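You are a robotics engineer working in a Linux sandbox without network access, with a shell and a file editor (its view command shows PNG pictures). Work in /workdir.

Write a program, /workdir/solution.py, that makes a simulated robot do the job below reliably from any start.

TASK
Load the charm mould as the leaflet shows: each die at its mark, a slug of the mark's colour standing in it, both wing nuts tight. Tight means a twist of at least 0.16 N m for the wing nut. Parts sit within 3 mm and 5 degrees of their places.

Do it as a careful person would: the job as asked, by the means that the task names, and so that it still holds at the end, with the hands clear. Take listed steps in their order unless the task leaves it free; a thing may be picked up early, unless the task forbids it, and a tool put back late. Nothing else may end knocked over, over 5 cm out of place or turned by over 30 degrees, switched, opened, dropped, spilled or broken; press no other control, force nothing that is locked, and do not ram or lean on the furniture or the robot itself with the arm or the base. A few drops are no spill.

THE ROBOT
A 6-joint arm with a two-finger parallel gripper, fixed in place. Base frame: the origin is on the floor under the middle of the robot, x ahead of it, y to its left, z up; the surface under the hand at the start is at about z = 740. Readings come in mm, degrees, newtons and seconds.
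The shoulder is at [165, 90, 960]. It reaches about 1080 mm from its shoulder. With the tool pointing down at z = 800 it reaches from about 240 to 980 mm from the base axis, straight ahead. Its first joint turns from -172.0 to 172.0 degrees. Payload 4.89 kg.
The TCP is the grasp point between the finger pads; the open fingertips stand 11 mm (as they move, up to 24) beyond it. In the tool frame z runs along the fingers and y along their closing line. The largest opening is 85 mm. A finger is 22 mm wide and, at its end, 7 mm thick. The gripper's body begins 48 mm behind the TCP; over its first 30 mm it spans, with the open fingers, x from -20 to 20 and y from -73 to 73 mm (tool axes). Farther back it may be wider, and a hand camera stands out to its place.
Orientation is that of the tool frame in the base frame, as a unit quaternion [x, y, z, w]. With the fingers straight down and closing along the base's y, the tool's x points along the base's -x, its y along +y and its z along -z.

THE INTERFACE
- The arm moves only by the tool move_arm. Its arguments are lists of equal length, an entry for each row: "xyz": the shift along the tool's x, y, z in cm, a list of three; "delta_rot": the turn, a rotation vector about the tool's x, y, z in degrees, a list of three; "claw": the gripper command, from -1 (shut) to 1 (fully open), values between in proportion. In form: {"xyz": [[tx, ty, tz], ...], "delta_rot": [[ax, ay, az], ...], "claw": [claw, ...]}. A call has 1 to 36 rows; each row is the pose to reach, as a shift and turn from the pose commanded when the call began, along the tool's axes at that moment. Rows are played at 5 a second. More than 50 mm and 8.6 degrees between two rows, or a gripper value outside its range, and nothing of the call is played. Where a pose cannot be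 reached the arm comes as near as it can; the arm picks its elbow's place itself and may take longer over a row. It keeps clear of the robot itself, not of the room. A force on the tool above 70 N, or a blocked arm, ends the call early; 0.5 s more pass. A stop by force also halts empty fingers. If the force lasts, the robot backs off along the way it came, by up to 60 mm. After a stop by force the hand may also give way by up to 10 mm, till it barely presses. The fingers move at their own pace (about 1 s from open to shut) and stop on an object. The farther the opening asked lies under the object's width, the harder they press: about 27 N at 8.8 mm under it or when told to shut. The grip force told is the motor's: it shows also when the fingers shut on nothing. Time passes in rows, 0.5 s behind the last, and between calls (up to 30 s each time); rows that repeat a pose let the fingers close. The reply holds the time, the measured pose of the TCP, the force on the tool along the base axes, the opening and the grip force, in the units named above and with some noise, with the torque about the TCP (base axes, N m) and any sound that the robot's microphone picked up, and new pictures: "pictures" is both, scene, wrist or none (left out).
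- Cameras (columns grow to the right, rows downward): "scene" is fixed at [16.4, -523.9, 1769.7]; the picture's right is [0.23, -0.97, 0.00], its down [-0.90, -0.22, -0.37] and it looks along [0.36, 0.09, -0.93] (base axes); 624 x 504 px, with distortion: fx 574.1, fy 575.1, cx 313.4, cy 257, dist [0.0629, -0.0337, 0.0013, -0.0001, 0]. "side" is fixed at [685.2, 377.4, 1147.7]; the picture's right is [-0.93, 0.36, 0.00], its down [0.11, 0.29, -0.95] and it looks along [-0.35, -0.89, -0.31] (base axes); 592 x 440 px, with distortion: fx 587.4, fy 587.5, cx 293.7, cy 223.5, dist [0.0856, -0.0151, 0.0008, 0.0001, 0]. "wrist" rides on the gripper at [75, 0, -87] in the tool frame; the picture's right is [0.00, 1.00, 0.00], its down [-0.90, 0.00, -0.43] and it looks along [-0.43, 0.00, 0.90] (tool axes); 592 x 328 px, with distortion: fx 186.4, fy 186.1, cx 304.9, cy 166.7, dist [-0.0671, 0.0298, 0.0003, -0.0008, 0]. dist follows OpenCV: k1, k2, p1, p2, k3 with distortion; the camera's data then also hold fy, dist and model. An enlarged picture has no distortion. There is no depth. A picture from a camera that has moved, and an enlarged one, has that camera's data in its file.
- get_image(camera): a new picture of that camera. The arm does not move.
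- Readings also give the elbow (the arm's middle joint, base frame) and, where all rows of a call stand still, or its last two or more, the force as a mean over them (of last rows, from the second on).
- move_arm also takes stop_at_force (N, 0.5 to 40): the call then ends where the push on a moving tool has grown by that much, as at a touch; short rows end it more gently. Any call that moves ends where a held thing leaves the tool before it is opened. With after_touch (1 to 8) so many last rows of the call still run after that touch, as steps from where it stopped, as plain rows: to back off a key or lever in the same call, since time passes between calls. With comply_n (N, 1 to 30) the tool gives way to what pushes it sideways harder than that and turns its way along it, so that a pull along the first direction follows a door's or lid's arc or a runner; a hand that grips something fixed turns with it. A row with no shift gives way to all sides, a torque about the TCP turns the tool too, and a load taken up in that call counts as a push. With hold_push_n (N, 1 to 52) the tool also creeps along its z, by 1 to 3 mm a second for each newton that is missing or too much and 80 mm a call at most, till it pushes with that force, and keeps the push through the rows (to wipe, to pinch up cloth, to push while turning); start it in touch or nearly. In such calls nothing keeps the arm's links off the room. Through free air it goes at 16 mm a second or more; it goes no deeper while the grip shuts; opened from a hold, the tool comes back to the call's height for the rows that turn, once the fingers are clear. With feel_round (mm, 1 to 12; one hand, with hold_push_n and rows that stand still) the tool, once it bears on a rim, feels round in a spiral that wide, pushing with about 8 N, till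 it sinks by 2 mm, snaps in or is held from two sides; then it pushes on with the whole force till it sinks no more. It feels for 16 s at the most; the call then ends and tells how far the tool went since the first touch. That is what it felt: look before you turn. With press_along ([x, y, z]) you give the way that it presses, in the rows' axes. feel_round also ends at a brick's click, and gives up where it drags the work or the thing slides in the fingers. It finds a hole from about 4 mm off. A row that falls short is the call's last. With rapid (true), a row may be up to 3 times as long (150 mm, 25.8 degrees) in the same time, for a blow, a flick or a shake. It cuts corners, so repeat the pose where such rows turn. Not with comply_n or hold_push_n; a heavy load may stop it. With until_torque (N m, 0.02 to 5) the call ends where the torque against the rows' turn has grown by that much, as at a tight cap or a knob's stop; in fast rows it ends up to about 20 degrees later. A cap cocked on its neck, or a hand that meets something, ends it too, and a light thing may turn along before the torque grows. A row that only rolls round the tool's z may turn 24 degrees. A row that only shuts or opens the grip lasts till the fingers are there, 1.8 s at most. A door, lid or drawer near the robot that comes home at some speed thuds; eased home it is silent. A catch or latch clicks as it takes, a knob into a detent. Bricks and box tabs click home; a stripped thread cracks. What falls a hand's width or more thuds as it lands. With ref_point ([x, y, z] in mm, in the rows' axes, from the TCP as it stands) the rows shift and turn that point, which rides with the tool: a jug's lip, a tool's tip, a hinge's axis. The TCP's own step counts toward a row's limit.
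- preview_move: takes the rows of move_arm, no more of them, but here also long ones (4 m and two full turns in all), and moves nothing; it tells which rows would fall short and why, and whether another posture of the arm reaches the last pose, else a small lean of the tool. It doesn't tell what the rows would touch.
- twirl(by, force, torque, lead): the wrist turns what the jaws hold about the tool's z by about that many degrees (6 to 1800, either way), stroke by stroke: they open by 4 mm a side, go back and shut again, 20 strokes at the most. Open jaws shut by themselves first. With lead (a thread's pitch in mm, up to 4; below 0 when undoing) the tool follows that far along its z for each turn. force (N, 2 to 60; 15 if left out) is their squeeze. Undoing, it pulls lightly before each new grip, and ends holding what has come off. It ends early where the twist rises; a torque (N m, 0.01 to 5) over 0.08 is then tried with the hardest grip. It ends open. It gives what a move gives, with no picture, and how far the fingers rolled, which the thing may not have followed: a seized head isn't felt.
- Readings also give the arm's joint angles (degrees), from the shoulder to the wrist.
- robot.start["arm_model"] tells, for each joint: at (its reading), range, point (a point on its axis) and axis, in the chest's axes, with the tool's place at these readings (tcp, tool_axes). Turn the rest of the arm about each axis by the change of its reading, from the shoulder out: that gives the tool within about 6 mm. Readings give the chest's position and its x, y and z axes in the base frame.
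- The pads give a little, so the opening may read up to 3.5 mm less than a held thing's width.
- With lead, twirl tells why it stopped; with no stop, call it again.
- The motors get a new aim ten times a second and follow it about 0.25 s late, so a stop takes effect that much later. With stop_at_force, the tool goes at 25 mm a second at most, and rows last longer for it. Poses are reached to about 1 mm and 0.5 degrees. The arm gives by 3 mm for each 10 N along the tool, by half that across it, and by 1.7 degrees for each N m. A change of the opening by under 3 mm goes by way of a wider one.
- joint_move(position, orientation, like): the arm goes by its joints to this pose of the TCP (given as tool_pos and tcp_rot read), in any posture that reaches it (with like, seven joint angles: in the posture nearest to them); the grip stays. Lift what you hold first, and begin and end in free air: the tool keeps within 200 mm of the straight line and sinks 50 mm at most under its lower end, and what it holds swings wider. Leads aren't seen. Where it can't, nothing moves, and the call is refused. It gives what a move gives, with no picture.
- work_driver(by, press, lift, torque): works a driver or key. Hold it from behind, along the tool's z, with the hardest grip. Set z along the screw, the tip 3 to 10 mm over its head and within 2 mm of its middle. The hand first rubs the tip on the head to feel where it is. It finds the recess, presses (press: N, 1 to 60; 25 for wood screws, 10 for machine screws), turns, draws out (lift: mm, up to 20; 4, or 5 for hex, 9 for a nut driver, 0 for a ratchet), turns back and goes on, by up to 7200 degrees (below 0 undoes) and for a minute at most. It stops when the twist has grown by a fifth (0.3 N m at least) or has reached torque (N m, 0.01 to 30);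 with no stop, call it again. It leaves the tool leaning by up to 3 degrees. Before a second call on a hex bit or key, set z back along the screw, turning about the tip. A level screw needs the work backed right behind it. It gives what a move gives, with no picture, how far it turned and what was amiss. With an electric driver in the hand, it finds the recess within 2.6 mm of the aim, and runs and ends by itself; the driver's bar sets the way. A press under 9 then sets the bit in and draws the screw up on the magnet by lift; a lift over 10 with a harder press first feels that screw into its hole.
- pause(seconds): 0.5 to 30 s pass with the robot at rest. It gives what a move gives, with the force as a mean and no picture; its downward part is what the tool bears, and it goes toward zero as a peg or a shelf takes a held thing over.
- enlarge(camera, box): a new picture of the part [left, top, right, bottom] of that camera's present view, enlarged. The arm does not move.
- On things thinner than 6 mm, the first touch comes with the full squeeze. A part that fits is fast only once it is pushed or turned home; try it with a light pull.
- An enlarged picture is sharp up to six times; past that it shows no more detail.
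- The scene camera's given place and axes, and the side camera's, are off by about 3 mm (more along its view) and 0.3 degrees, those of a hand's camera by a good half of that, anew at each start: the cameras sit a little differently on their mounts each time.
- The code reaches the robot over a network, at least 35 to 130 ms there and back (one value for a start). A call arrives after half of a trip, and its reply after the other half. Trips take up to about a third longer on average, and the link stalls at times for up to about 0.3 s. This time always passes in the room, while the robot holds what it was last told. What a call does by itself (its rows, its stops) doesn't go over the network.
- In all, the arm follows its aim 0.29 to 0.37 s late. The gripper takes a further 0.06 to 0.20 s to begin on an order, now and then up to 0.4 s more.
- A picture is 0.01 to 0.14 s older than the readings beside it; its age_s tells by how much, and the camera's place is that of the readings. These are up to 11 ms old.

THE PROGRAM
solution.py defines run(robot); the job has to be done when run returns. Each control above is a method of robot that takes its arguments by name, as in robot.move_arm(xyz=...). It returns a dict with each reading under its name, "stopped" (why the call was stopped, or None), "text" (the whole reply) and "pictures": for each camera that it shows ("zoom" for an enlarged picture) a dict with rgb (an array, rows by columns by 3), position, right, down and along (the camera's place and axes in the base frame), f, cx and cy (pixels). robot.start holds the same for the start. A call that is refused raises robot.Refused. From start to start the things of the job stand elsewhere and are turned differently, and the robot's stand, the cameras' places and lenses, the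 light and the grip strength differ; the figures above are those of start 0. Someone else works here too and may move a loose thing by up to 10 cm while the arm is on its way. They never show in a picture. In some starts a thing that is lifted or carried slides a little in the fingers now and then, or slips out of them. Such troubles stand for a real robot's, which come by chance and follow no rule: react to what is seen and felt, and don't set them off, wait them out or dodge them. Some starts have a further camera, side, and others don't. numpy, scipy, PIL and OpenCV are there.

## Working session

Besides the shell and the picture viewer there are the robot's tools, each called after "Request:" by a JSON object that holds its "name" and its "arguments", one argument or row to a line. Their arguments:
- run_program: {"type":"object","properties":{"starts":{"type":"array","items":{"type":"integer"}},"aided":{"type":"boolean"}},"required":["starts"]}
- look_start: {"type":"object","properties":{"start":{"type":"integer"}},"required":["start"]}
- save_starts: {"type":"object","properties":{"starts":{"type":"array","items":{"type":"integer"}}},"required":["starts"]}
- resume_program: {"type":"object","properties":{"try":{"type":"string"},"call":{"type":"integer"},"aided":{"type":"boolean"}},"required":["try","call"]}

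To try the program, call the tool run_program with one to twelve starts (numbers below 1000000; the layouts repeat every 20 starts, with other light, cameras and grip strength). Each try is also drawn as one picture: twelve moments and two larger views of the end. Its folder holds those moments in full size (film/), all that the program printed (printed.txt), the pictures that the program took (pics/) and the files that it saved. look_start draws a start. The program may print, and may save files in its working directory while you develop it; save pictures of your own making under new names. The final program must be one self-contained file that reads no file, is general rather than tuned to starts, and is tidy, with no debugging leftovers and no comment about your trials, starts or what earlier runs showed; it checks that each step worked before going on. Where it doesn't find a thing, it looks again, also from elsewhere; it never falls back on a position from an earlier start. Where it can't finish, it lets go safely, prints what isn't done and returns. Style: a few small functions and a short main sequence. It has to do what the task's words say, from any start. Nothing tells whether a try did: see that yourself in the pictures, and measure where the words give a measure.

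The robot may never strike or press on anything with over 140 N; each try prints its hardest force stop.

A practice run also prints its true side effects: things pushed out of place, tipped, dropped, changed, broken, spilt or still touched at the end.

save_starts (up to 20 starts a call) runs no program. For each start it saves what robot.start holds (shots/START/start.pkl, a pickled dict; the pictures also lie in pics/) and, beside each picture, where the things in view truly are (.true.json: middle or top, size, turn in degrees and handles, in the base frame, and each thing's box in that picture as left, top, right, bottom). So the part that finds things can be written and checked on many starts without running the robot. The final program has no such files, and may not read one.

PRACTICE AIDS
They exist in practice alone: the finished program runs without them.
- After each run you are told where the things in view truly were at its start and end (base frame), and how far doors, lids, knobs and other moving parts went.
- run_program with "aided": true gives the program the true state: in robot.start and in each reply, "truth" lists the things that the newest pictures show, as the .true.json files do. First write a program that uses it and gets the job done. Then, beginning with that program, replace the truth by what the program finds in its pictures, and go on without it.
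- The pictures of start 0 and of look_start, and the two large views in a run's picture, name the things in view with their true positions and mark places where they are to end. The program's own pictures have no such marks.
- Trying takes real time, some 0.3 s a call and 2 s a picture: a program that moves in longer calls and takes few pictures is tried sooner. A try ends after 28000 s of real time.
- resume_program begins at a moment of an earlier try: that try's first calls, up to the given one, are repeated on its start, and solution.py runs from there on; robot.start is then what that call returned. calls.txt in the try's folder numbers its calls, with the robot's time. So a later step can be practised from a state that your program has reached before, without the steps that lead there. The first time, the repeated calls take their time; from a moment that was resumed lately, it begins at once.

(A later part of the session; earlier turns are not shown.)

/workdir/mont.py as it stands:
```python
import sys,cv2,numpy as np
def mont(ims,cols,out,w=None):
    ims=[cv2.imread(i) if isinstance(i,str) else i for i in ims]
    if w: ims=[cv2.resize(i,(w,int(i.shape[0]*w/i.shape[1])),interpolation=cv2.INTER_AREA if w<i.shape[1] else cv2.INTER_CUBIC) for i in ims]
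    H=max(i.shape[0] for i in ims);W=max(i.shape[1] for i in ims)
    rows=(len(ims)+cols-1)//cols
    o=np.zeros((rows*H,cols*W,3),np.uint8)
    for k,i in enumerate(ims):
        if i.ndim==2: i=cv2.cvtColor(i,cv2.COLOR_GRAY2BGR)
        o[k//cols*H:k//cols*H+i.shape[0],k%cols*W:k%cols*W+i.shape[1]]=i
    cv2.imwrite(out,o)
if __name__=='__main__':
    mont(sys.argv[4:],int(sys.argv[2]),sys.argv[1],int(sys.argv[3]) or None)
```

View /workdir/v/a.png

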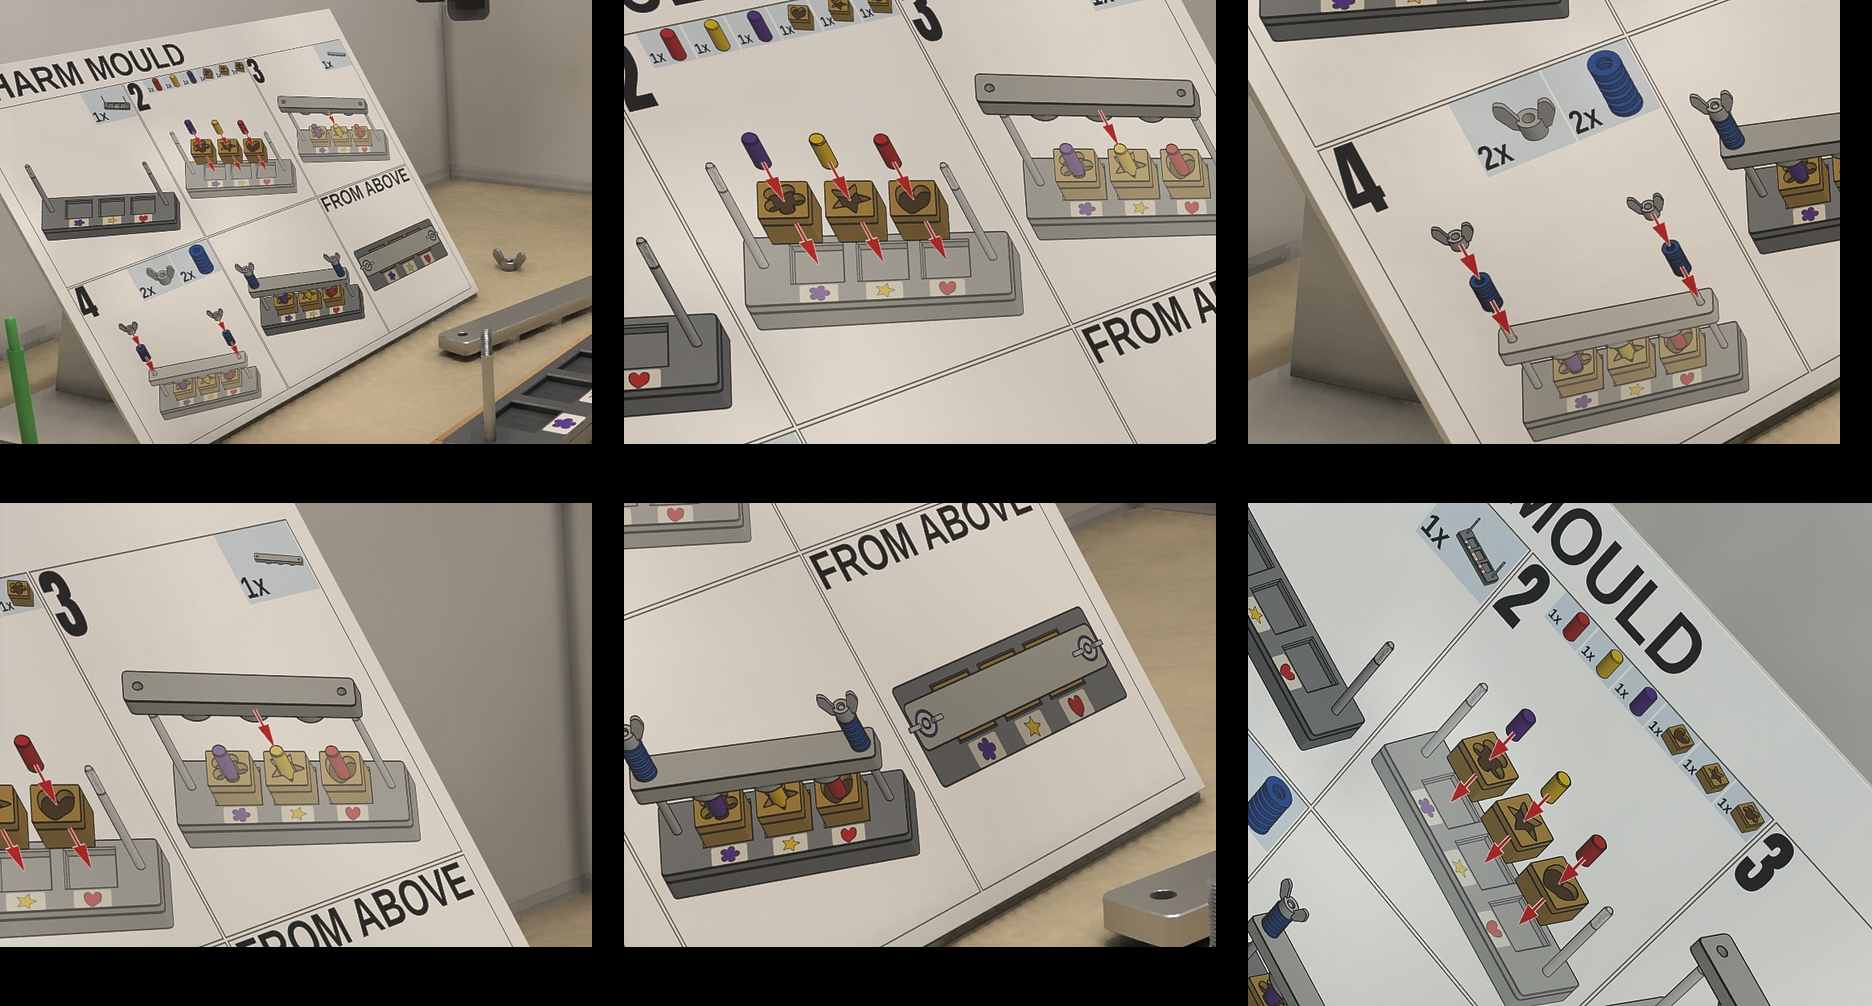

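View /workdir/v/b.png

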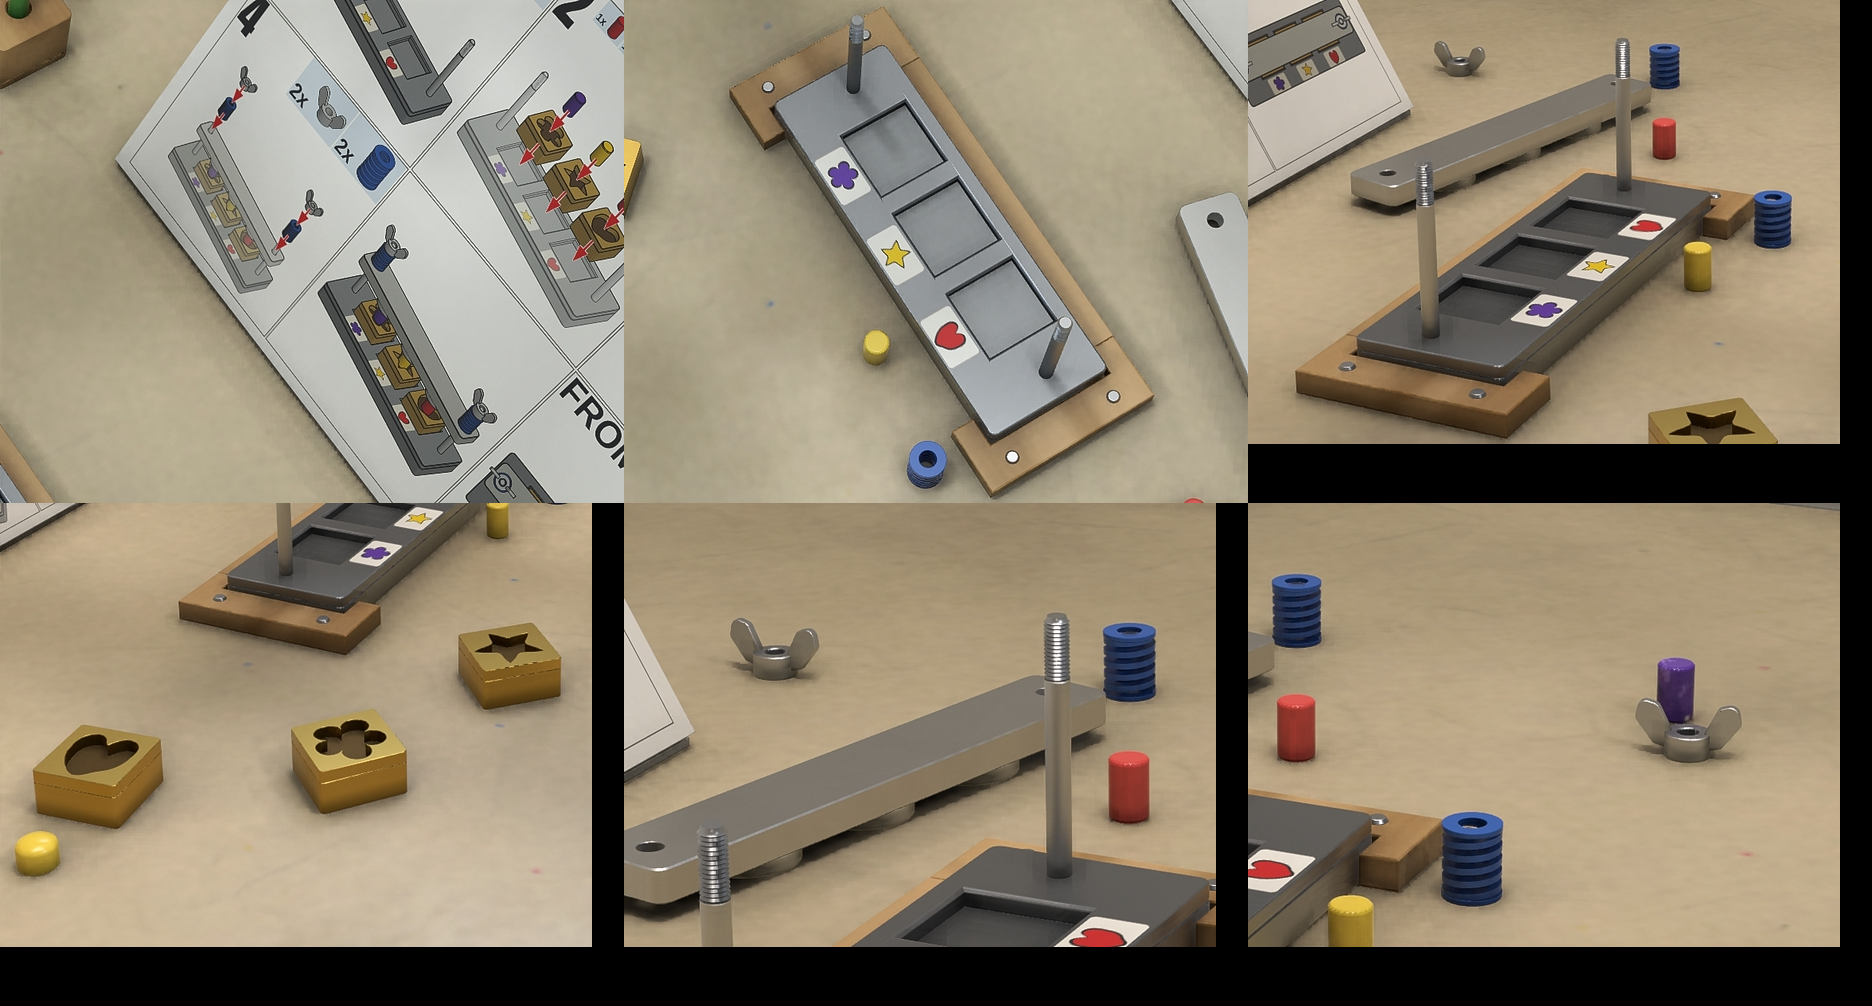

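```bash
cd /workdir; cat > truth0.py <<'EOF'
import json,glob,numpy as np
def things(s):
    T=[]
    for f in glob.glob(f'shots/{s}/pics/*.true.json'):
        for t in json.load(open(f))['things']:
            if not any(t['name']==u['name'] and t['centre']==u['centre'] for u in T): T.append(t)
    return T
if __name__=='__main__':
  names={}
  for s in range(20):
    T=things(s)
    m=[t for t in T if t['name']=='mould base'][0]
    a=np.radians(m['yaw']);R=np.array([[np.cos(a),np.sin(a)],[-np.sin(a),np.cos(a)]])
    o=f"{s} m {m['centre']} {m['yaw']:.0f} z{m['foot_top_z'][0]:.0f}|"
    rs=[]
    for t in sorted(T,key=lambda t:t['name']):
        names.setdefault(t['name'],set()).add(tuple(t['size']))
        if t['name'].split()[-1] in('die','slug','bar','spring','nut'):
            p=R@(np.array(t['centre'][:2])-m['centre'][:2])
            o+=f" {t['name'].split()[-1][:2]}({p[0]:.0f},{p[1]:.0f})"
            rs.append(np.hypot(t['centre'][0]-60,t['centre'][1]))
    print(o,f'r {min(rs):.0f}-{max(rs):.0f}')
  print(names)
EOF
python3 truth0.py
```

```text
0 m [423.0, -501.0, 792.0] -135 z740| sp(329,87) sp(109,-75) di(-246,-113) di(-302,-16) sl(300,-82) sl(38,-64) sl(204,30) ba(172,115) di(-133,-144) nu(296,221) nu(264,-98) r 468-921Traceback (most recent call last):
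  File "/workdir/truth0.py", line 12, in <module>
    m=[t for t in T if t['name']=='mould base'][0]
      ~~~~~~~~~~~~~~~~~~~~~~~~~~~~~~~~~~~~~~~~~^^^
IndexError: list index out of range
```

```bash
cd /workdir; sed -i "s/    m=\[t for t in T if t\['name'\]=='mould base'\]\[0\]/    m=[t for t in T if t['name']=='mould base']\n    if not m: print(s,[t['name'] for t in T]); continue\n    m=m[0]/" truth0.py; python3 truth0.py
```

```text
0 m [423.0, -501.0, 792.0] -135 z740| sp(329,87) sp(109,-75) di(-246,-113) di(-302,-16) sl(300,-82) sl(38,-64) sl(204,30) ba(172,115) di(-133,-144) nu(296,221) nu(264,-98) r 468-921
1 ['flower die', 'plastic slug', 'star die', 'plastic slug', 'heart die', 'plastic slug', 'press bar', 'die spring', 'die spring', 'wing nut', 'wing nut', 'flower centre', 'flower centre']
2 m [553.0, 45.0, 792.0] -90 z740| sp(59,198) sp(257,184) di(-299,-8) di(-248,131) sl(285,112) sl(82,161) sl(180,58) ba(-19,106) di(-139,-161) nu(175,144) nu(351,103) r 380-709
3 m [553.0, 45.0, 792.0] -90 z740| sp(166,156) sp(-116,93) di(-184,-89) di(-205,37) sl(216,-110) sl(66,-67) sl(108,-74) ba(0,153) di(13,-131) nu(222,117) nu(335,140) r 363-696
4 m [603.0, -105.0, 792.0] -90 z740| sp(138,-79) sp(77,-80) di(-293,10) di(-223,52) sl(239,-13) sl(268,-58) sl(181,-23) ba(42,147) di(-191,-65) nu(211,140) nu(306,115) r 486-776
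5 m [603.0, 95.0, 792.0] -90 z740| sp(243,-92) sp(196,-35) di(-172,-10) di(-262,95) sl(139,-110) sl(231,129) sl(82,-136) ba(44,143) di(-127,-84) nu(278,72) nu(322,22) r 407-731
6 m [458.0, -465.0, 792.0] -135 z740| sp(167,37) sp(-98,159) di(-172,-125) di(-185,108) sl(244,-84) sl(263,-20) sl(2,-180) ba(98,135) di(-56,-196) nu(349,100) nu(275,93) r 414-814
7 m [603.0, 45.0, 792.0] -90 z740| sp(319,-58) sp(199,-0) di(-195,39) di(-190,124) sl(159,-14) sl(206,-41) sl(234,-75) ba(1,105) di(-212,-187) nu(142,205) nu(195,197) r 439-755
8 m [494.0, -430.0, 792.0] -135 z740| sp(-61,-91) sp(211,83) di(-196,152) di(-209,30) sl(332,-116) sl(180,-40) sl(228,12) ba(26,149) di(-163,-63) nu(334,66) nu(423,62) r 524-793
9 m [529.0, -465.0, 792.0] -135 z740| sp(58,109) sp(218,71) di(-151,-127) di(-216,-12) sl(165,26) sl(182,97) sl(112,-83) ba(-24,177) di(-233,-85) nu(334,144) nu(296,60) r 555-870
10 m [553.0, -5.0, 792.0] -90 z740| sp(158,173) sp(-5,96) di(-197,-48) di(-221,44) sl(237,-56) sl(158,51) sl(102,-180) ba(-7,147) di(-84,-176) nu(306,98) nu(323,-18) r 327-686
11 ['flower die', 'plastic slug', 'star die', 'plastic slug', 'heart die', 'plastic slug', 'press bar', 'die spring', 'die spring', 'wing nut', 'wing nut', 'flower centre', 'flower centre', 'flower centre']
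12 m [553.0, 45.0, 792.0] -90 z740| sp(107,145) sp(375,19) di(-239,-101) di(-155,183) sl(283,65) sl(-7,81) sl(89,-80) ba(188,15) di(-147,-125) nu(300,117) nu(302,-72) r 415-705
13 ['flower die', 'plastic slug', 'star die', 'plastic slug', 'heart die', 'plastic slug', 'press bar', 'die spring', 'die spring', 'wing nut', 'wing nut', 'tall stem', 'flower centre', 'ladybird', 'short stem', 'tall stem']
14 ['flower die', 'plastic slug', 'star die', 'plastic slug', 'heart die', 'plastic slug', 'press bar', 'die spring', 'die spring', 'wing nut', 'wing nut']
15 ['flower die', 'plastic slug', 'star die', 'plastic slug', 'heart die', 'plastic slug', 'press bar', 'die spring', 'die spring', 'wing nut', 'wing nut']
16 ['flower die', 'plastic slug', 'star die', 'plastic slug', 'heart die', 'plastic slug', 'press bar', 'die spring', 'die spring', 'wing nut', 'wing nut']
17 m [603.0, -5.0, 792.0] -90 z740| sp(176,-29) sp(-27,-106) di(-167,-20) di(-289,45) sl(248,57) sl(174,12) sl(192,-86) ba(-51,159) di(-204,-90) nu(181,101) nu(289,136) r 438-740
18 m [423.0, -571.0, 792.0] -135 z740| sp(146,79) sp(155,138) di(-177,-69) di(-287,68) sl(174,-38) sl(69,101) sl(210,-97) ba(-69,151) di(-139,-154) nu(132,199) nu(332,56) r 506-903
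19 ['flower die', 'plastic slug', 'star die', 'plastic slug', 'heart die', 'plastic slug', 'press bar', 'die spring', 'die spring', 'wing nut', 'wing nut']
{'die spring': {(20.0, 20.0, 25.0)}, 'flower centre': {(18.0, 18.0, 13.0)}, 'flower die': {(42.0, 42.0, 22.0)}, 'heart die': {(42.0, 42.0, 22.0)}, 'ladybird': {(21.0, 21.0, 13.0)}, 'mould base': {(232.0, 76.0, 104.0)}, 'plastic slug': {(14.0, 14.0, 22.0)}, 'press bar': {(228.0, 36.0, 18.0)}, 'short stem': {(12.0, 12.0, 104.0)}, 'star die': {(42.0, 42.0, 22.0)}, 'tall stem': {(12.0, 12.0, 144.0)}, 'wing nut': {(39.0, 17.0, 20.0)}, 'leaflet': {(420.0, 193.0, 265.0)}}
```

```bash
cd /workdir; cat > dev.py <<'EOF'
import cv2, numpy as np, pickle
from scipy.spatial.transform import Rotation as Rot
np.set_printoptions(precision=2,suppress=True,linewidth=200)
def down(yaw,tilt=0):
    "tool x (camera side) points along yaw"
    a=np.radians(yaw); x=np.array([np.cos(a),np.sin(a),0]); z=np.array([0,0,-1.])
    return np.column_stack([x,np.cross(z,x),z])@Rot.from_euler('y',tilt,degrees=True).as_matrix()
class Arm:
    def __init__(s,robot):
        s.robot=robot; s.note(robot.start); s.cp,s.cR=s.p.copy(),s.R.copy(); s.gap=85 if s.r['finger_gap']>80 else 0; s.n=0; s.log={}
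    def note(s,r):
        s.r=r; s.p=np.array(r['tool_pos']); s.R=Rot.from_quat(r['tcp_rot']).as_matrix()
    def sync(s): s.cp,s.cR=s.p.copy(),s.R.copy()
    def show(s,tag=''):
        r=s.r
        print(tag,'t',r['t'],'p',s.p,'err',s.p-s.cp,Rot.from_matrix(s.R@s.cR.T).as_rotvec(degrees=True),'F',r['force'],'T',r['wrist_torque'],'gap',r['finger_gap'],r['grip_force'],'j6',r['joint angles'][-1],'stop',r['stopped'])
    def go(s,p=None,R=None,gap=None,step=40,turn=8,hold=0,**kw):
        p=s.cp if p is None else np.array(p,float); R=s.cR if R is None else R
        if gap is not None: s.gap=gap
        d=s.cR.T@(p-s.cp); w=Rot.from_matrix(s.cR.T@R).as_rotvec(degrees=True)
        n=int(max(1,np.ceil(np.linalg.norm(d)/step),np.ceil(np.linalg.norm(w)/turn)))
        n=min(n,36-hold)
        f=[(i+1)/n for i in range(n)]+[1]*hold
        s.note(s.robot.move_arm(xyz=[(d*k/10).tolist() for k in f],delta_rot=[(w*k).tolist() for k in f],claw=[s.gap/42.5-1]*len(f),**kw))
        s.cp,s.cR=p.copy(),R.copy()
        return s.r
    def zoom(s,name,cam,box=None,at=None,half=50):
        if box is None:
            c=s.robot.start['pictures'].get(cam) if cam!='wrist' else None
            if cam=='wrist':
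                q=s.R.T@(np.array(at)-s.p)-[75,0,-87]; a=q@[-.431,0,.902]; u=305+186.4*q[1]/a; v=167+186.4*(q@[-.902,0,-.431])/a; W,H=592,328
            else:
                q=np.array(at)-c['position']; a=q@c['along']; u=c['cx']+c['f']*(q@c['right'])/a; v=c['cy']+c['f']*(q@c['down'])/a; H,W=c['rgb'].shape[:2]
            box=[int(max(0,u-half)),int(max(0,v-half*.75)),int(min(W,u+half)),int(min(H,v+half*.75))]
        r=s.robot.enlarge(camera=cam,box=box); z=r['pictures']['zoom']
        s.save(name,z,r); return z
    def pic(s,name,cam):
        r=s.robot.get_image(camera=cam); z=r['pictures'][cam]; s.save(name,z,r); return z
    def save(s,name,z,r):
        cv2.imwrite(name+'.png',z['rgb'][...,::-1]); pickle.dump(dict(z,tp=s.p,tR=s.R,truth=r.get('truth')),open(name+'.pkl','wb'))
EOF
cat > solution.py <<'EOF'
import sys; sys.path.insert(0,'/workdir')
from dev import *
def run(robot):
    a=Arm(robot)
    print(robot.start['truth'])
    M=np.array([603,-105,756.])
    a.go([560,-105,900],down(180)); a.show('a')
    a.go(hold=2); a.show('b')
    print(a.r['text'])
    a.pic('w0','wrist')
    z=a.zoom('w1','wrist',[0,0,592,328]); print({k:(v.shape if k=='rgb' else v) for k,v in z.items()})
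    z=a.zoom('w2','wrist',at=M,half=120); print({k:(v.shape if k=='rgb' else v) for k,v in z.items()})
    for i,dy in enumerate([-100,-50,0,50,100]):
        z=a.zoom(f'm{i}','wrist',at=M+[0,dy,0],half=45); print(z['rgb'].shape,z['f'])
    a.zoom('s0','side',at=a.p+[0,0,70],half=90)
    for i,y in enumerate([135,90,45,0,-90]):
        R=down(y)
        if y==-90: a.go([560,-105,900],down(90)); a.go([560,-105,900],down(180))
        a.go(M+[0,0,150]-R[:,0]*10,R); a.show(f'y{y}')
        a.go(hold=1); a.show(' hold')
        a.zoom(f'r{i}','wrist',at=M,half=110)
        a.zoom(f'rs{i}','side',at=a.p+[0,0,70],half=90)
    for g in [60,42,20,0]:
        a.go(gap=g); a.show(f'g{g}')
        a.zoom(f'g{g}','wrist',[205,150,405,300])
        a.zoom(f'gs{g}','side',at=a.p+[0,0,20],half=50)
EOF
```

```text
(no output)
```

Request:
{"name": "run_program", "arguments": {
  "starts": [4],
  "aided": true
}}

```text
start 4: the program ran to its end; ended at 34 s after 45 calls; force stops 0; side effects: none; picture: runs/004_start4/film.png
truly, at the start (base frame, mm): flower die middle [613.0, 188.0, 751.0], turned -33.0 degrees; plastic slug middle [590.0, -344.0, 751.0], turned -101.0 degrees; star die middle [538.0, 86.0, 751.0], turned -15.0 degrees; plastic slug middle [545.0, -373.0, 751.0], turned -67.0 degrees; heart die middle [655.0, 118.0, 751.0], turned 84.0 degrees; plastic slug middle [580.0, -286.0, 751.0], turned -12.0 degrees; press bar middle [750.0, -147.0, 749.0], turned -116.0 degrees; die spring middle [524.0, -243.0, 752.0], turned 117.0 degrees; die spring middle [523.0, -182.0, 752.0], turned 21.0 degrees; wing nut middle [743.0, -316.0, 750.0], turned -129.0 degrees; wing nut middle [718.0, -411.0, 750.0], turned 39.0 degrees; mould base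 middle [603.0, -105.0, 792.0], turned -90.0 degrees
truly, at the end (base frame, mm): flower die middle [613.0, 188.0, 751.0], turned -33.0 degrees; plastic slug middle [590.0, -344.0, 751.0], turned -101.0 degrees; star die middle [538.0, 86.0, 751.0], turned -15.0 degrees; plastic slug middle [545.0, -373.0, 751.0], turned -67.0 degrees; heart die middle [655.0, 118.0, 751.0], turned 84.0 degrees; plastic slug middle [580.0, -286.0, 751.0], turned -12.0 degrees; press bar middle [750.0, -147.0, 749.0], turned -116.0 degrees; die spring middle [524.0, -243.0, 752.0], turned 117.0 degrees; die spring middle [523.0, -182.0, 752.0], turned 21.0 degrees; wing nut middle [743.0, -316.0, 750.0], turned -129.0 degrees; wing nut middle [718.0, -411.0, 750.0], turned 39.0 degrees; mould base middle [603.0, -105.0, 792.0], turned -90.0 degrees; leaflet middle [933.0, -96.0, 873.0], turned -91.0 degrees; tall stem middle [800.0, 203.0, 818.0], turned -90.0 degrees; flower centre middle [580.0, 250.0, 746.0], turned -90.0 degrees; ladybird middle [650.0, 250.0, 746.0], turned -60.0 degrees
-0.9 ]), 'f': 179.7, 'cx': 301.2, 'cy': 166.9, 'age_s': 0.045, 'rgb': (328, 592, 3)}
{'position': array([ 485.7, -104.7,  989.5]), 'right': array([-0.,  1., -0.]), 'down': array([0.9 , 0.  , 0.43]), 'along': array([ 0.43, -0.  , -0.9 ]), 'f': 328.1, 'cx': 297.2, 'cy': 156.2, 'age_s': 0.024, 'rgb': (328, 592, 3)}
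(328, 592, 3) 890.2
(328, 592, 3) 899.7
(328, 592, 3) 905.8
(328, 592, 3) 899.7
(328, 592, 3) 889.0
y135 t 6.2 p [ 609.3 -112.4  906.7] err [-0.77 -0.33  0.7 ] [-0.06  0.15  0.08] F [-0.5, -0.3, 0.0] T [0.0, -0.02, 0.0] gap 85.1 0.1 j6 19.6 stop None
 hold t 7.3 p [ 610.1 -112.5  906.4] err [ 0.03 -0.43  0.4 ] [-0.02  0.26  0.18] F [-0.9, -0.4, 0.0] T [0.0, 0.0, -0.02] gap 85.1 0.0 j6 19.5 stop None
y90 t 9.4 p [ 603.  -115.5  906.7] err [ 0.  -0.5  0.7] [0.08 0.24 0.  ] F [0.0, -0.4, 0.5] T [0.0, 0.0, -0.04] gap 85.1 0.0 j6 64.0 stop None
 hold t 10.5 p [ 603.1 -115.5  906.6] err [ 0.1 -0.5  0.6] [0.08 0.24 0.08] F [-0.5, 0.5, 0.0] T [0.03, -0.01, 0.03] gap 85.1 0.2 j6 63.9 stop None
y45 t 12.6 p [ 595.7 -112.7  906.5] err [-0.23 -0.63  0.5 ] [0.21 0.09 0.13] F [-0.3, 0.2, -0.1] T [0.03, 0.01, 0.04] gap 85.1 0.0 j6 108.7 stop None
 hold t 13.7 p [ 595.7 -112.7  906.5] err [-0.23 -0.63  0.5 ] [0.21 0.09 0.18] F [0.0, 0.5, 0.5] T [0.0, -0.02, 0.04] gap 85.1 0.0 j6 108.6 stop None
y0 t 15.7 p [ 592.9 -105.6  906.1] err [-0.1 -0.6  0.1] [ 0.23 -0.11  0.  ] F [1.0, 0.6, 0.3] T [-0.01, -0.03, -0.03] gap 85.1 0.1 j6 154.4 stop None
 hold t 16.8 p [ 592.9 -105.8  906.3] err [-0.1 -0.8  0.3] [ 0.23 -0.11  0.11] F [0.3, 0.2, -0.6] T [0.0, -0.02, 0.04] gap 85.1 0.1 j6 154.3 stop None
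y-90 t 26.3 p [602.5 -95.1 905.9] err [-0.5 -0.1 -0.1] [-0.08 -0.24  0.08] F [-0.2, -1.2, -0.7] T [-0.01, -0.01, 0.0] gap 85.1 0.1 j6 -114.2 stop None
 hold t 27.4 p [602.4 -95.1 905.9] err [-0.6 -0.1 -0.1] [-0.08 -0.24 -0.  ] F [0.1, -0.3, 0.0] T [-0.05, -0.03, -0.01] gap 85.1 0.0 j6 -114.1 stop None
g60 t 28.8 p [602.5 -95.1 905.9] err [-0.5 -0.1 -0.1] [-0.08 -0.24 -0.  ] F [0.1, 0.0, 0.1] T [0.0, -0.01, 0.01] gap 60.4 0.1 j6 -114.1 stop None
g42 t 30.3 p [602.5 -95.1 905.9] err [-0.5 -0.1 -0.1] [-0.08 -0.24 -0.  ] F [0.6, 0.4, 0.4] T [0.03, -0.01, -0.02] gap 42.5 0.1 j6 -114.1 stop None
g20 t 31.8 p [602.4 -95.1 905.9] err [-0.6 -0.1 -0.1] [-0.08 -0.24 -0.  ] F [1.0, -0.4, -0.1] T [0.01, 0.01, -0.01] gap 20.5 0.0 j6 -114.1 stop None
g0 t 33.5 p [602.5 -95.1 905.9] err [-0.5 -0.1 -0.1] [-0.08 -0.24 -0.  ] F [0.5, -0.1, 0.6] T [0.0, 0.0, -0.02] gap 0.0 24.3 j6 -114.1 stop None
```

```bash
cd /workdir; R=runs/004_start4; head -c 3500 $R/printed.txt | tail -c 1500; python3 mont.py v/a.png 3 0 $R/{w0,w2,m0,m1,m2,m4,g42,g20,g0}.png; python3 mont.py v/b.png 3 0 $R/{s0,rs1,rs2,gs60,gs20,gs0}.png
```

```text
04.4, 902.3]
tcp_rot: [0.0, 1.0, 0.0, 0.0]
force: [-0.5, -0.2, 0.7]
mean force: [0.0, 0.04, -0.21]
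wrist_torque: [-0.02, 0.02, -0.06]
finger_gap: 85.1
grip_force: 0.1
joint angles: [-27.0, 10.6, 0.0, 115.9, 126.6, 90.0, -27.0]
elbow: [132.8, -29.1, 1377.2]
joints allow a turn about the tool's z of: [200.0, -140.0]
chest position: [-0.1, -0.0, 960.1]
chest axes: [[1.0, 0.0, 0.0], [0.0, 1.0, 0.0], [0.0, 0.0, 1.0]]
{'position': array([ 485.7, -104.7,  989.5]), 'right': array([-0.,  1., -0.]), 'down': array([0.9 , 0.  , 0.43]), 'along': array([ 0.43, -0.  , -0.9 ]), 'f': 179.7, 'cx': 301.2, 'cy': 166.9, 'age_s': 0.045, 'rgb': (328, 592, 3)}
{'position': array([ 485.7, -104.7,  989.5]), 'right': array([-0.,  1., -0.]), 'down': array([0.9 , 0.  , 0.43]), 'along': array([ 0.43, -0.  , -0.9 ]), 'f': 328.1, 'cx': 297.2, 'cy': 156.2, 'age_s': 0.024, 'rgb': (328, 592, 3)}
(328, 592, 3) 890.2
(328, 592, 3) 899.7
(328, 592, 3) 905.8
(328, 592, 3) 899.7
(328, 592, 3) 889.0
y135 t 6.2 p [ 609.3 -112.4  906.7] err [-0.77 -0.33  0.7 ] [-0.06  0.15  0.08] F [-0.5, -0.3, 0.0] T [0.0, -0.02, 0.0] gap 85.1 0.1 j6 19.6 stop None
 hold t 7.3 p [ 610.1 -112.5  906.4] err [ 0.03 -0.43  0.4 ] [-0.02  0.26  0.18] F [-0.9, -0.4, 0.0] T [0.0, 0.0, -0.02] gap 85.1 0.0 j6 19.5 stop None
y90 t 9.4 p [ 603.  -115.5  906.7] err [ 0.  -0.5  0.7] [0.08 0.24 0.  ] F [0.0, -0.4, 0.5] T [0.0, 0.0, -0.04] gap 85.1 0.0 j6 64.0 stop None
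 hold t 10.5 p [ 603.1 -115.5  906.6] err [ 0.1 -0.5  0.6] [0.08 0.24 0.08] F [-
```

View /workdir/v/a.png

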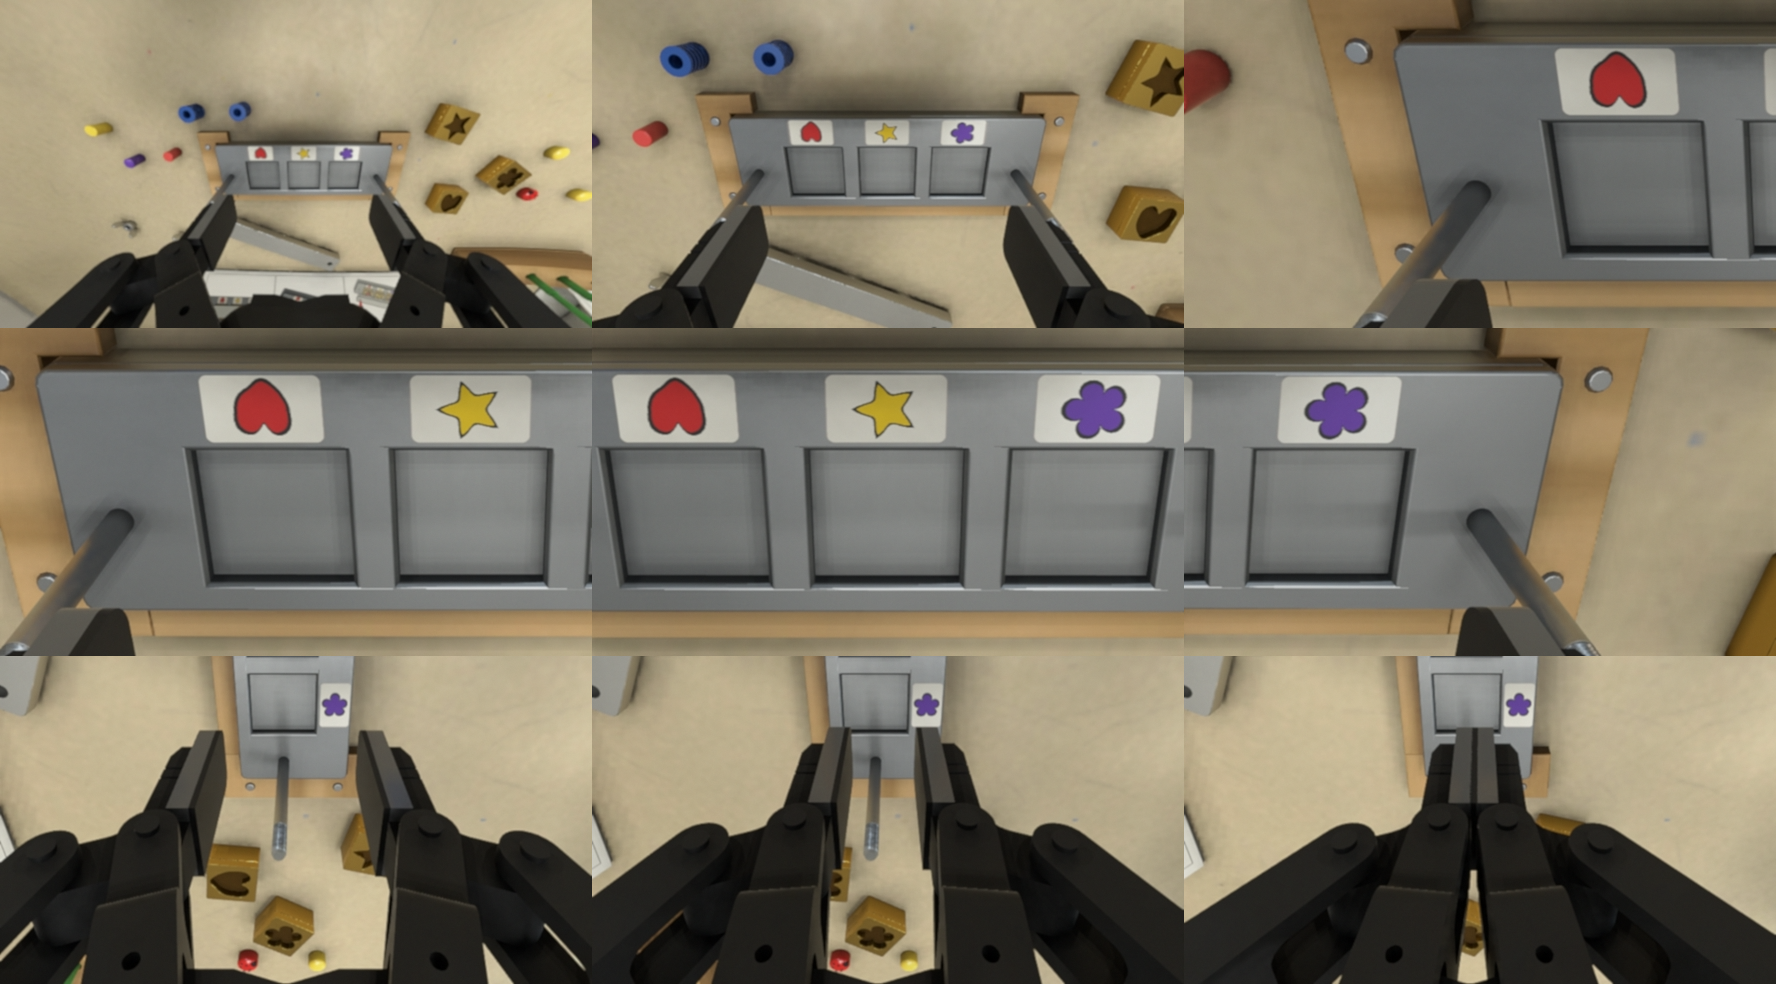

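View /workdir/v/b.png

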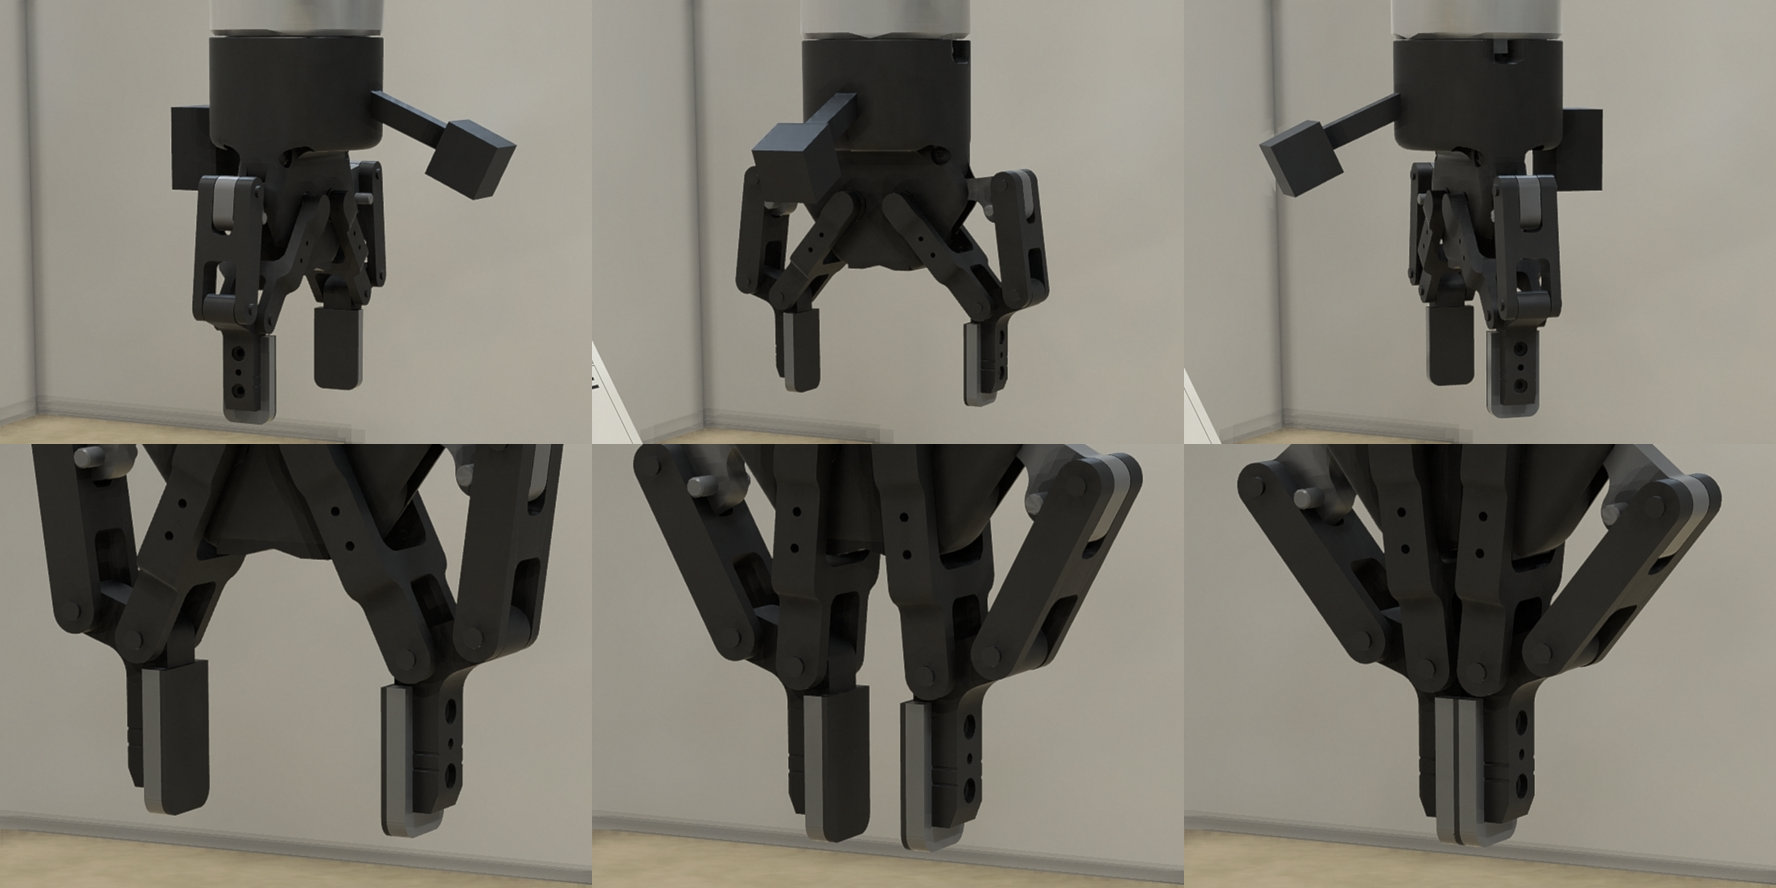

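```bash
cd /workdir; cat > geo.py <<'EOF'
import cv2,numpy as np,pickle
from mont import mont
np.set_printoptions(precision=2,suppress=True,linewidth=200)
def load(f): return pickle.load(open(f if f.endswith('.pkl') else f+'.pkl','rb'))
def proj(c,P):
    q=np.asarray(P,float)-c['position']; z=q@c['along']; x=q@c['right']/z; y=q@c['down']/z
    if 'dist' in c:
        k1,k2,p1,p2,k3=c['dist']; r=x*x+y*y; g=1+k1*r+k2*r*r+k3*r**3
        x,y=x*g+2*p1*x*y+p2*(r+2*x*x),y*g+p1*(r+2*y*y)+2*p2*x*y
    return np.stack([c['cx']+c['f']*x,c['cy']+c.get('fy',c['f'])*y],-1)
def ray(c,u,v):
    d=c['along']+c['right']*(u-c['cx'])/c['f']+c['down']*(v-c['cy'])/c['f']; return d/np.linalg.norm(d)
def onz(c,u,v,z):
    d=ray(c,u,v); return c['position']+d*(z-c['position'][2])/d[2]
def tri(obs):
    A=np.zeros((3,3));b=np.zeros(3)
    for c,u,v in obs:
        d=ray(c,u,v);M=np.eye(3)-np.outer(d,d);A+=M;b+=M@c['position']
    p=np.linalg.solve(A,b); return p,[np.linalg.norm(np.cross(p-c['position'],ray(c,u,v))) for c,u,v in obs]
def rect(c,o,ex,ey,xr,yr,res,grid=0):
    xs=np.arange(xr[0],xr[1],res);ys=np.arange(yr[1],yr[0],-res)
    P=np.array(o)+xs[None,:,None]*np.array(ex)+ys[:,None,None]*np.array(ey)
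    uv=proj(c,P).astype(np.float32)
    im=cv2.remap(np.ascontiguousarray(c['rgb'][...,::-1]),uv[...,0],uv[...,1],cv2.INTER_CUBIC)
    if grid:
        for x in np.arange(np.ceil(xr[0]/grid)*grid,xr[1],grid):
            u=int(round((x-xr[0])/res)); cv2.line(im,(u,0),(u,8),(0,0,255)); cv2.putText(im,f'{x:g}',(u-8,20),0,.35,(0,0,255))
            for y in np.arange(np.ceil(yr[0]/grid)*grid,yr[1],grid): cv2.circle(im,(u,int(round((yr[1]-y)/res))),1,(0,255,0),-1)
        for y in np.arange(np.ceil(yr[0]/grid)*grid,yr[1],grid):
            v=int(round((yr[1]-y)/res)); cv2.putText(im,f'{y:g}',(0,v+4),0,.35,(0,0,255))
    return im
def axes(yaw):
    a=np.radians(yaw); return np.array([np.cos(a),np.sin(a),0]),np.array([-np.sin(a),np.cos(a),0])
EOF
cat > t1.py <<'EOF'
from geo import *
from scipy.optimize import least_squares
from scipy.spatial.transform import Rotation as Rot
R='runs/004_start4/'
obs={}
for n in ['w2','m2','r0','r1','r2','r3','r4']:
    c=load(R+n); h=cv2.cvtColor(c['rgb'],cv2.COLOR_RGB2HSV).astype(int)
    for k,(lo,hi,y) in dict(r=(-8,6,-160),y=(20,30,-105),p=(120,145,-50)).items():
        m=(((h[...,0]-lo)%180)<=hi-lo)&(h[...,1]>120)
        N,L,S,C=cv2.connectedComponentsWithStats(m.astype(np.uint8))
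        e=proj(c,[603-27,y,756]); 
        i=min([i for i in range(1,N) if S[i,4]>20],key=lambda i:np.linalg.norm(C[i]-e))
        if np.linalg.norm(C[i]-e)<25: obs.setdefault(k,[]).append((c,*C[i]))
for k,o in obs.items(): print(k,len(o),*tri(o))
def adj(c,x):
    c=dict(c); Q=c['tR']@Rot.from_rotvec(x[3:6],degrees=True).as_matrix()@c['tR'].T
    c['position']=c['position']+c['tR']@x[:3]
    for a in('right','down','along'): c[a]=Q@c[a]
    return c
def res(x):
    r=[]
    for j,(k,o) in enumerate(obs.items()):
        for c,u,v in o: r+=list((proj(adj(c,x),x[6+3*j:9+3*j])-[u,v])/c['f']*230)
    return np.r_[r,x[:3]/1.5*.1,x[3:6]/.2*.1]
s=least_squares(res,np.r_[np.zeros(6),np.concatenate([tri(o)[0] for o in obs.values()])])
print(s.x, s.fun)
ex,ey=axes(-90)
ims=[rect(adj(load(R+n),s.x),[603,-105,s.x[8]],ex,ey,(-130,130),(-55,55),.15,10) for n in['m2','m1']]
mont(ims,1,'v/a.png')
c=load(R+'r1'); print(c['tR'].T@(c['position']-c['tp']), c['tR'].T@c['along'])
EOF
python3 t1.py
```

```text
r 7 [ 575.48 -163.    756.74] [np.float64(1.5843625883956578), np.float64(1.6351761699143705), np.float64(1.4502079191373753), np.float64(1.7970880817505177), np.float64(1.7020092057235034), np.float64(1.7697053084483694), np.float64(1.754454269025374)]
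y 7 [ 575.7  -105.26  756.73] [np.float64(1.6262470998044003), np.float64(1.661952504838842), np.float64(1.5413838009944063), np.float64(1.8428568605506472), np.float64(1.8051999681424042), np.float64(1.7189326434959784), np.float64(1.7247498612976349)]
p 7 [575.66 -48.18 757.87] [np.float64(1.1672512900379501), np.float64(1.1540839549775082), np.float64(1.2497812459800266), np.float64(1.8010665824917995), np.float64(1.3021155770262764), np.float64(2.2285726654382594), np.float64(1.8332504509924845)]
[  -0.51    0.81   -0.42   -0.24   -0.51    0.34  575.96 -161.28  764.63  576.49 -105.14  764.58  576.75  -49.74  765.88] [ 0.16  0.09 -0.02 -0.23 -0.24  0.06  0.13  0.05  0.13 -0.11  0.19 -0.05  0.06  0.24  0.21 -0.01  0.09 -0.26 -0.13  0.02  0.11  0.21  0.21 -0.01  0.11 -0.05 -0.02  0.27 -0.19  0.31 -0.37  0.03 -0.61
  0.23  0.16 -0.47 -0.4  -0.91  0.4   0.59  0.15  0.06 -0.03  0.05 -0.03 -0.12 -0.25  0.17]
[ 74.92   0.24 -87.2 ] [-0.43  0.    0.9 ]
```

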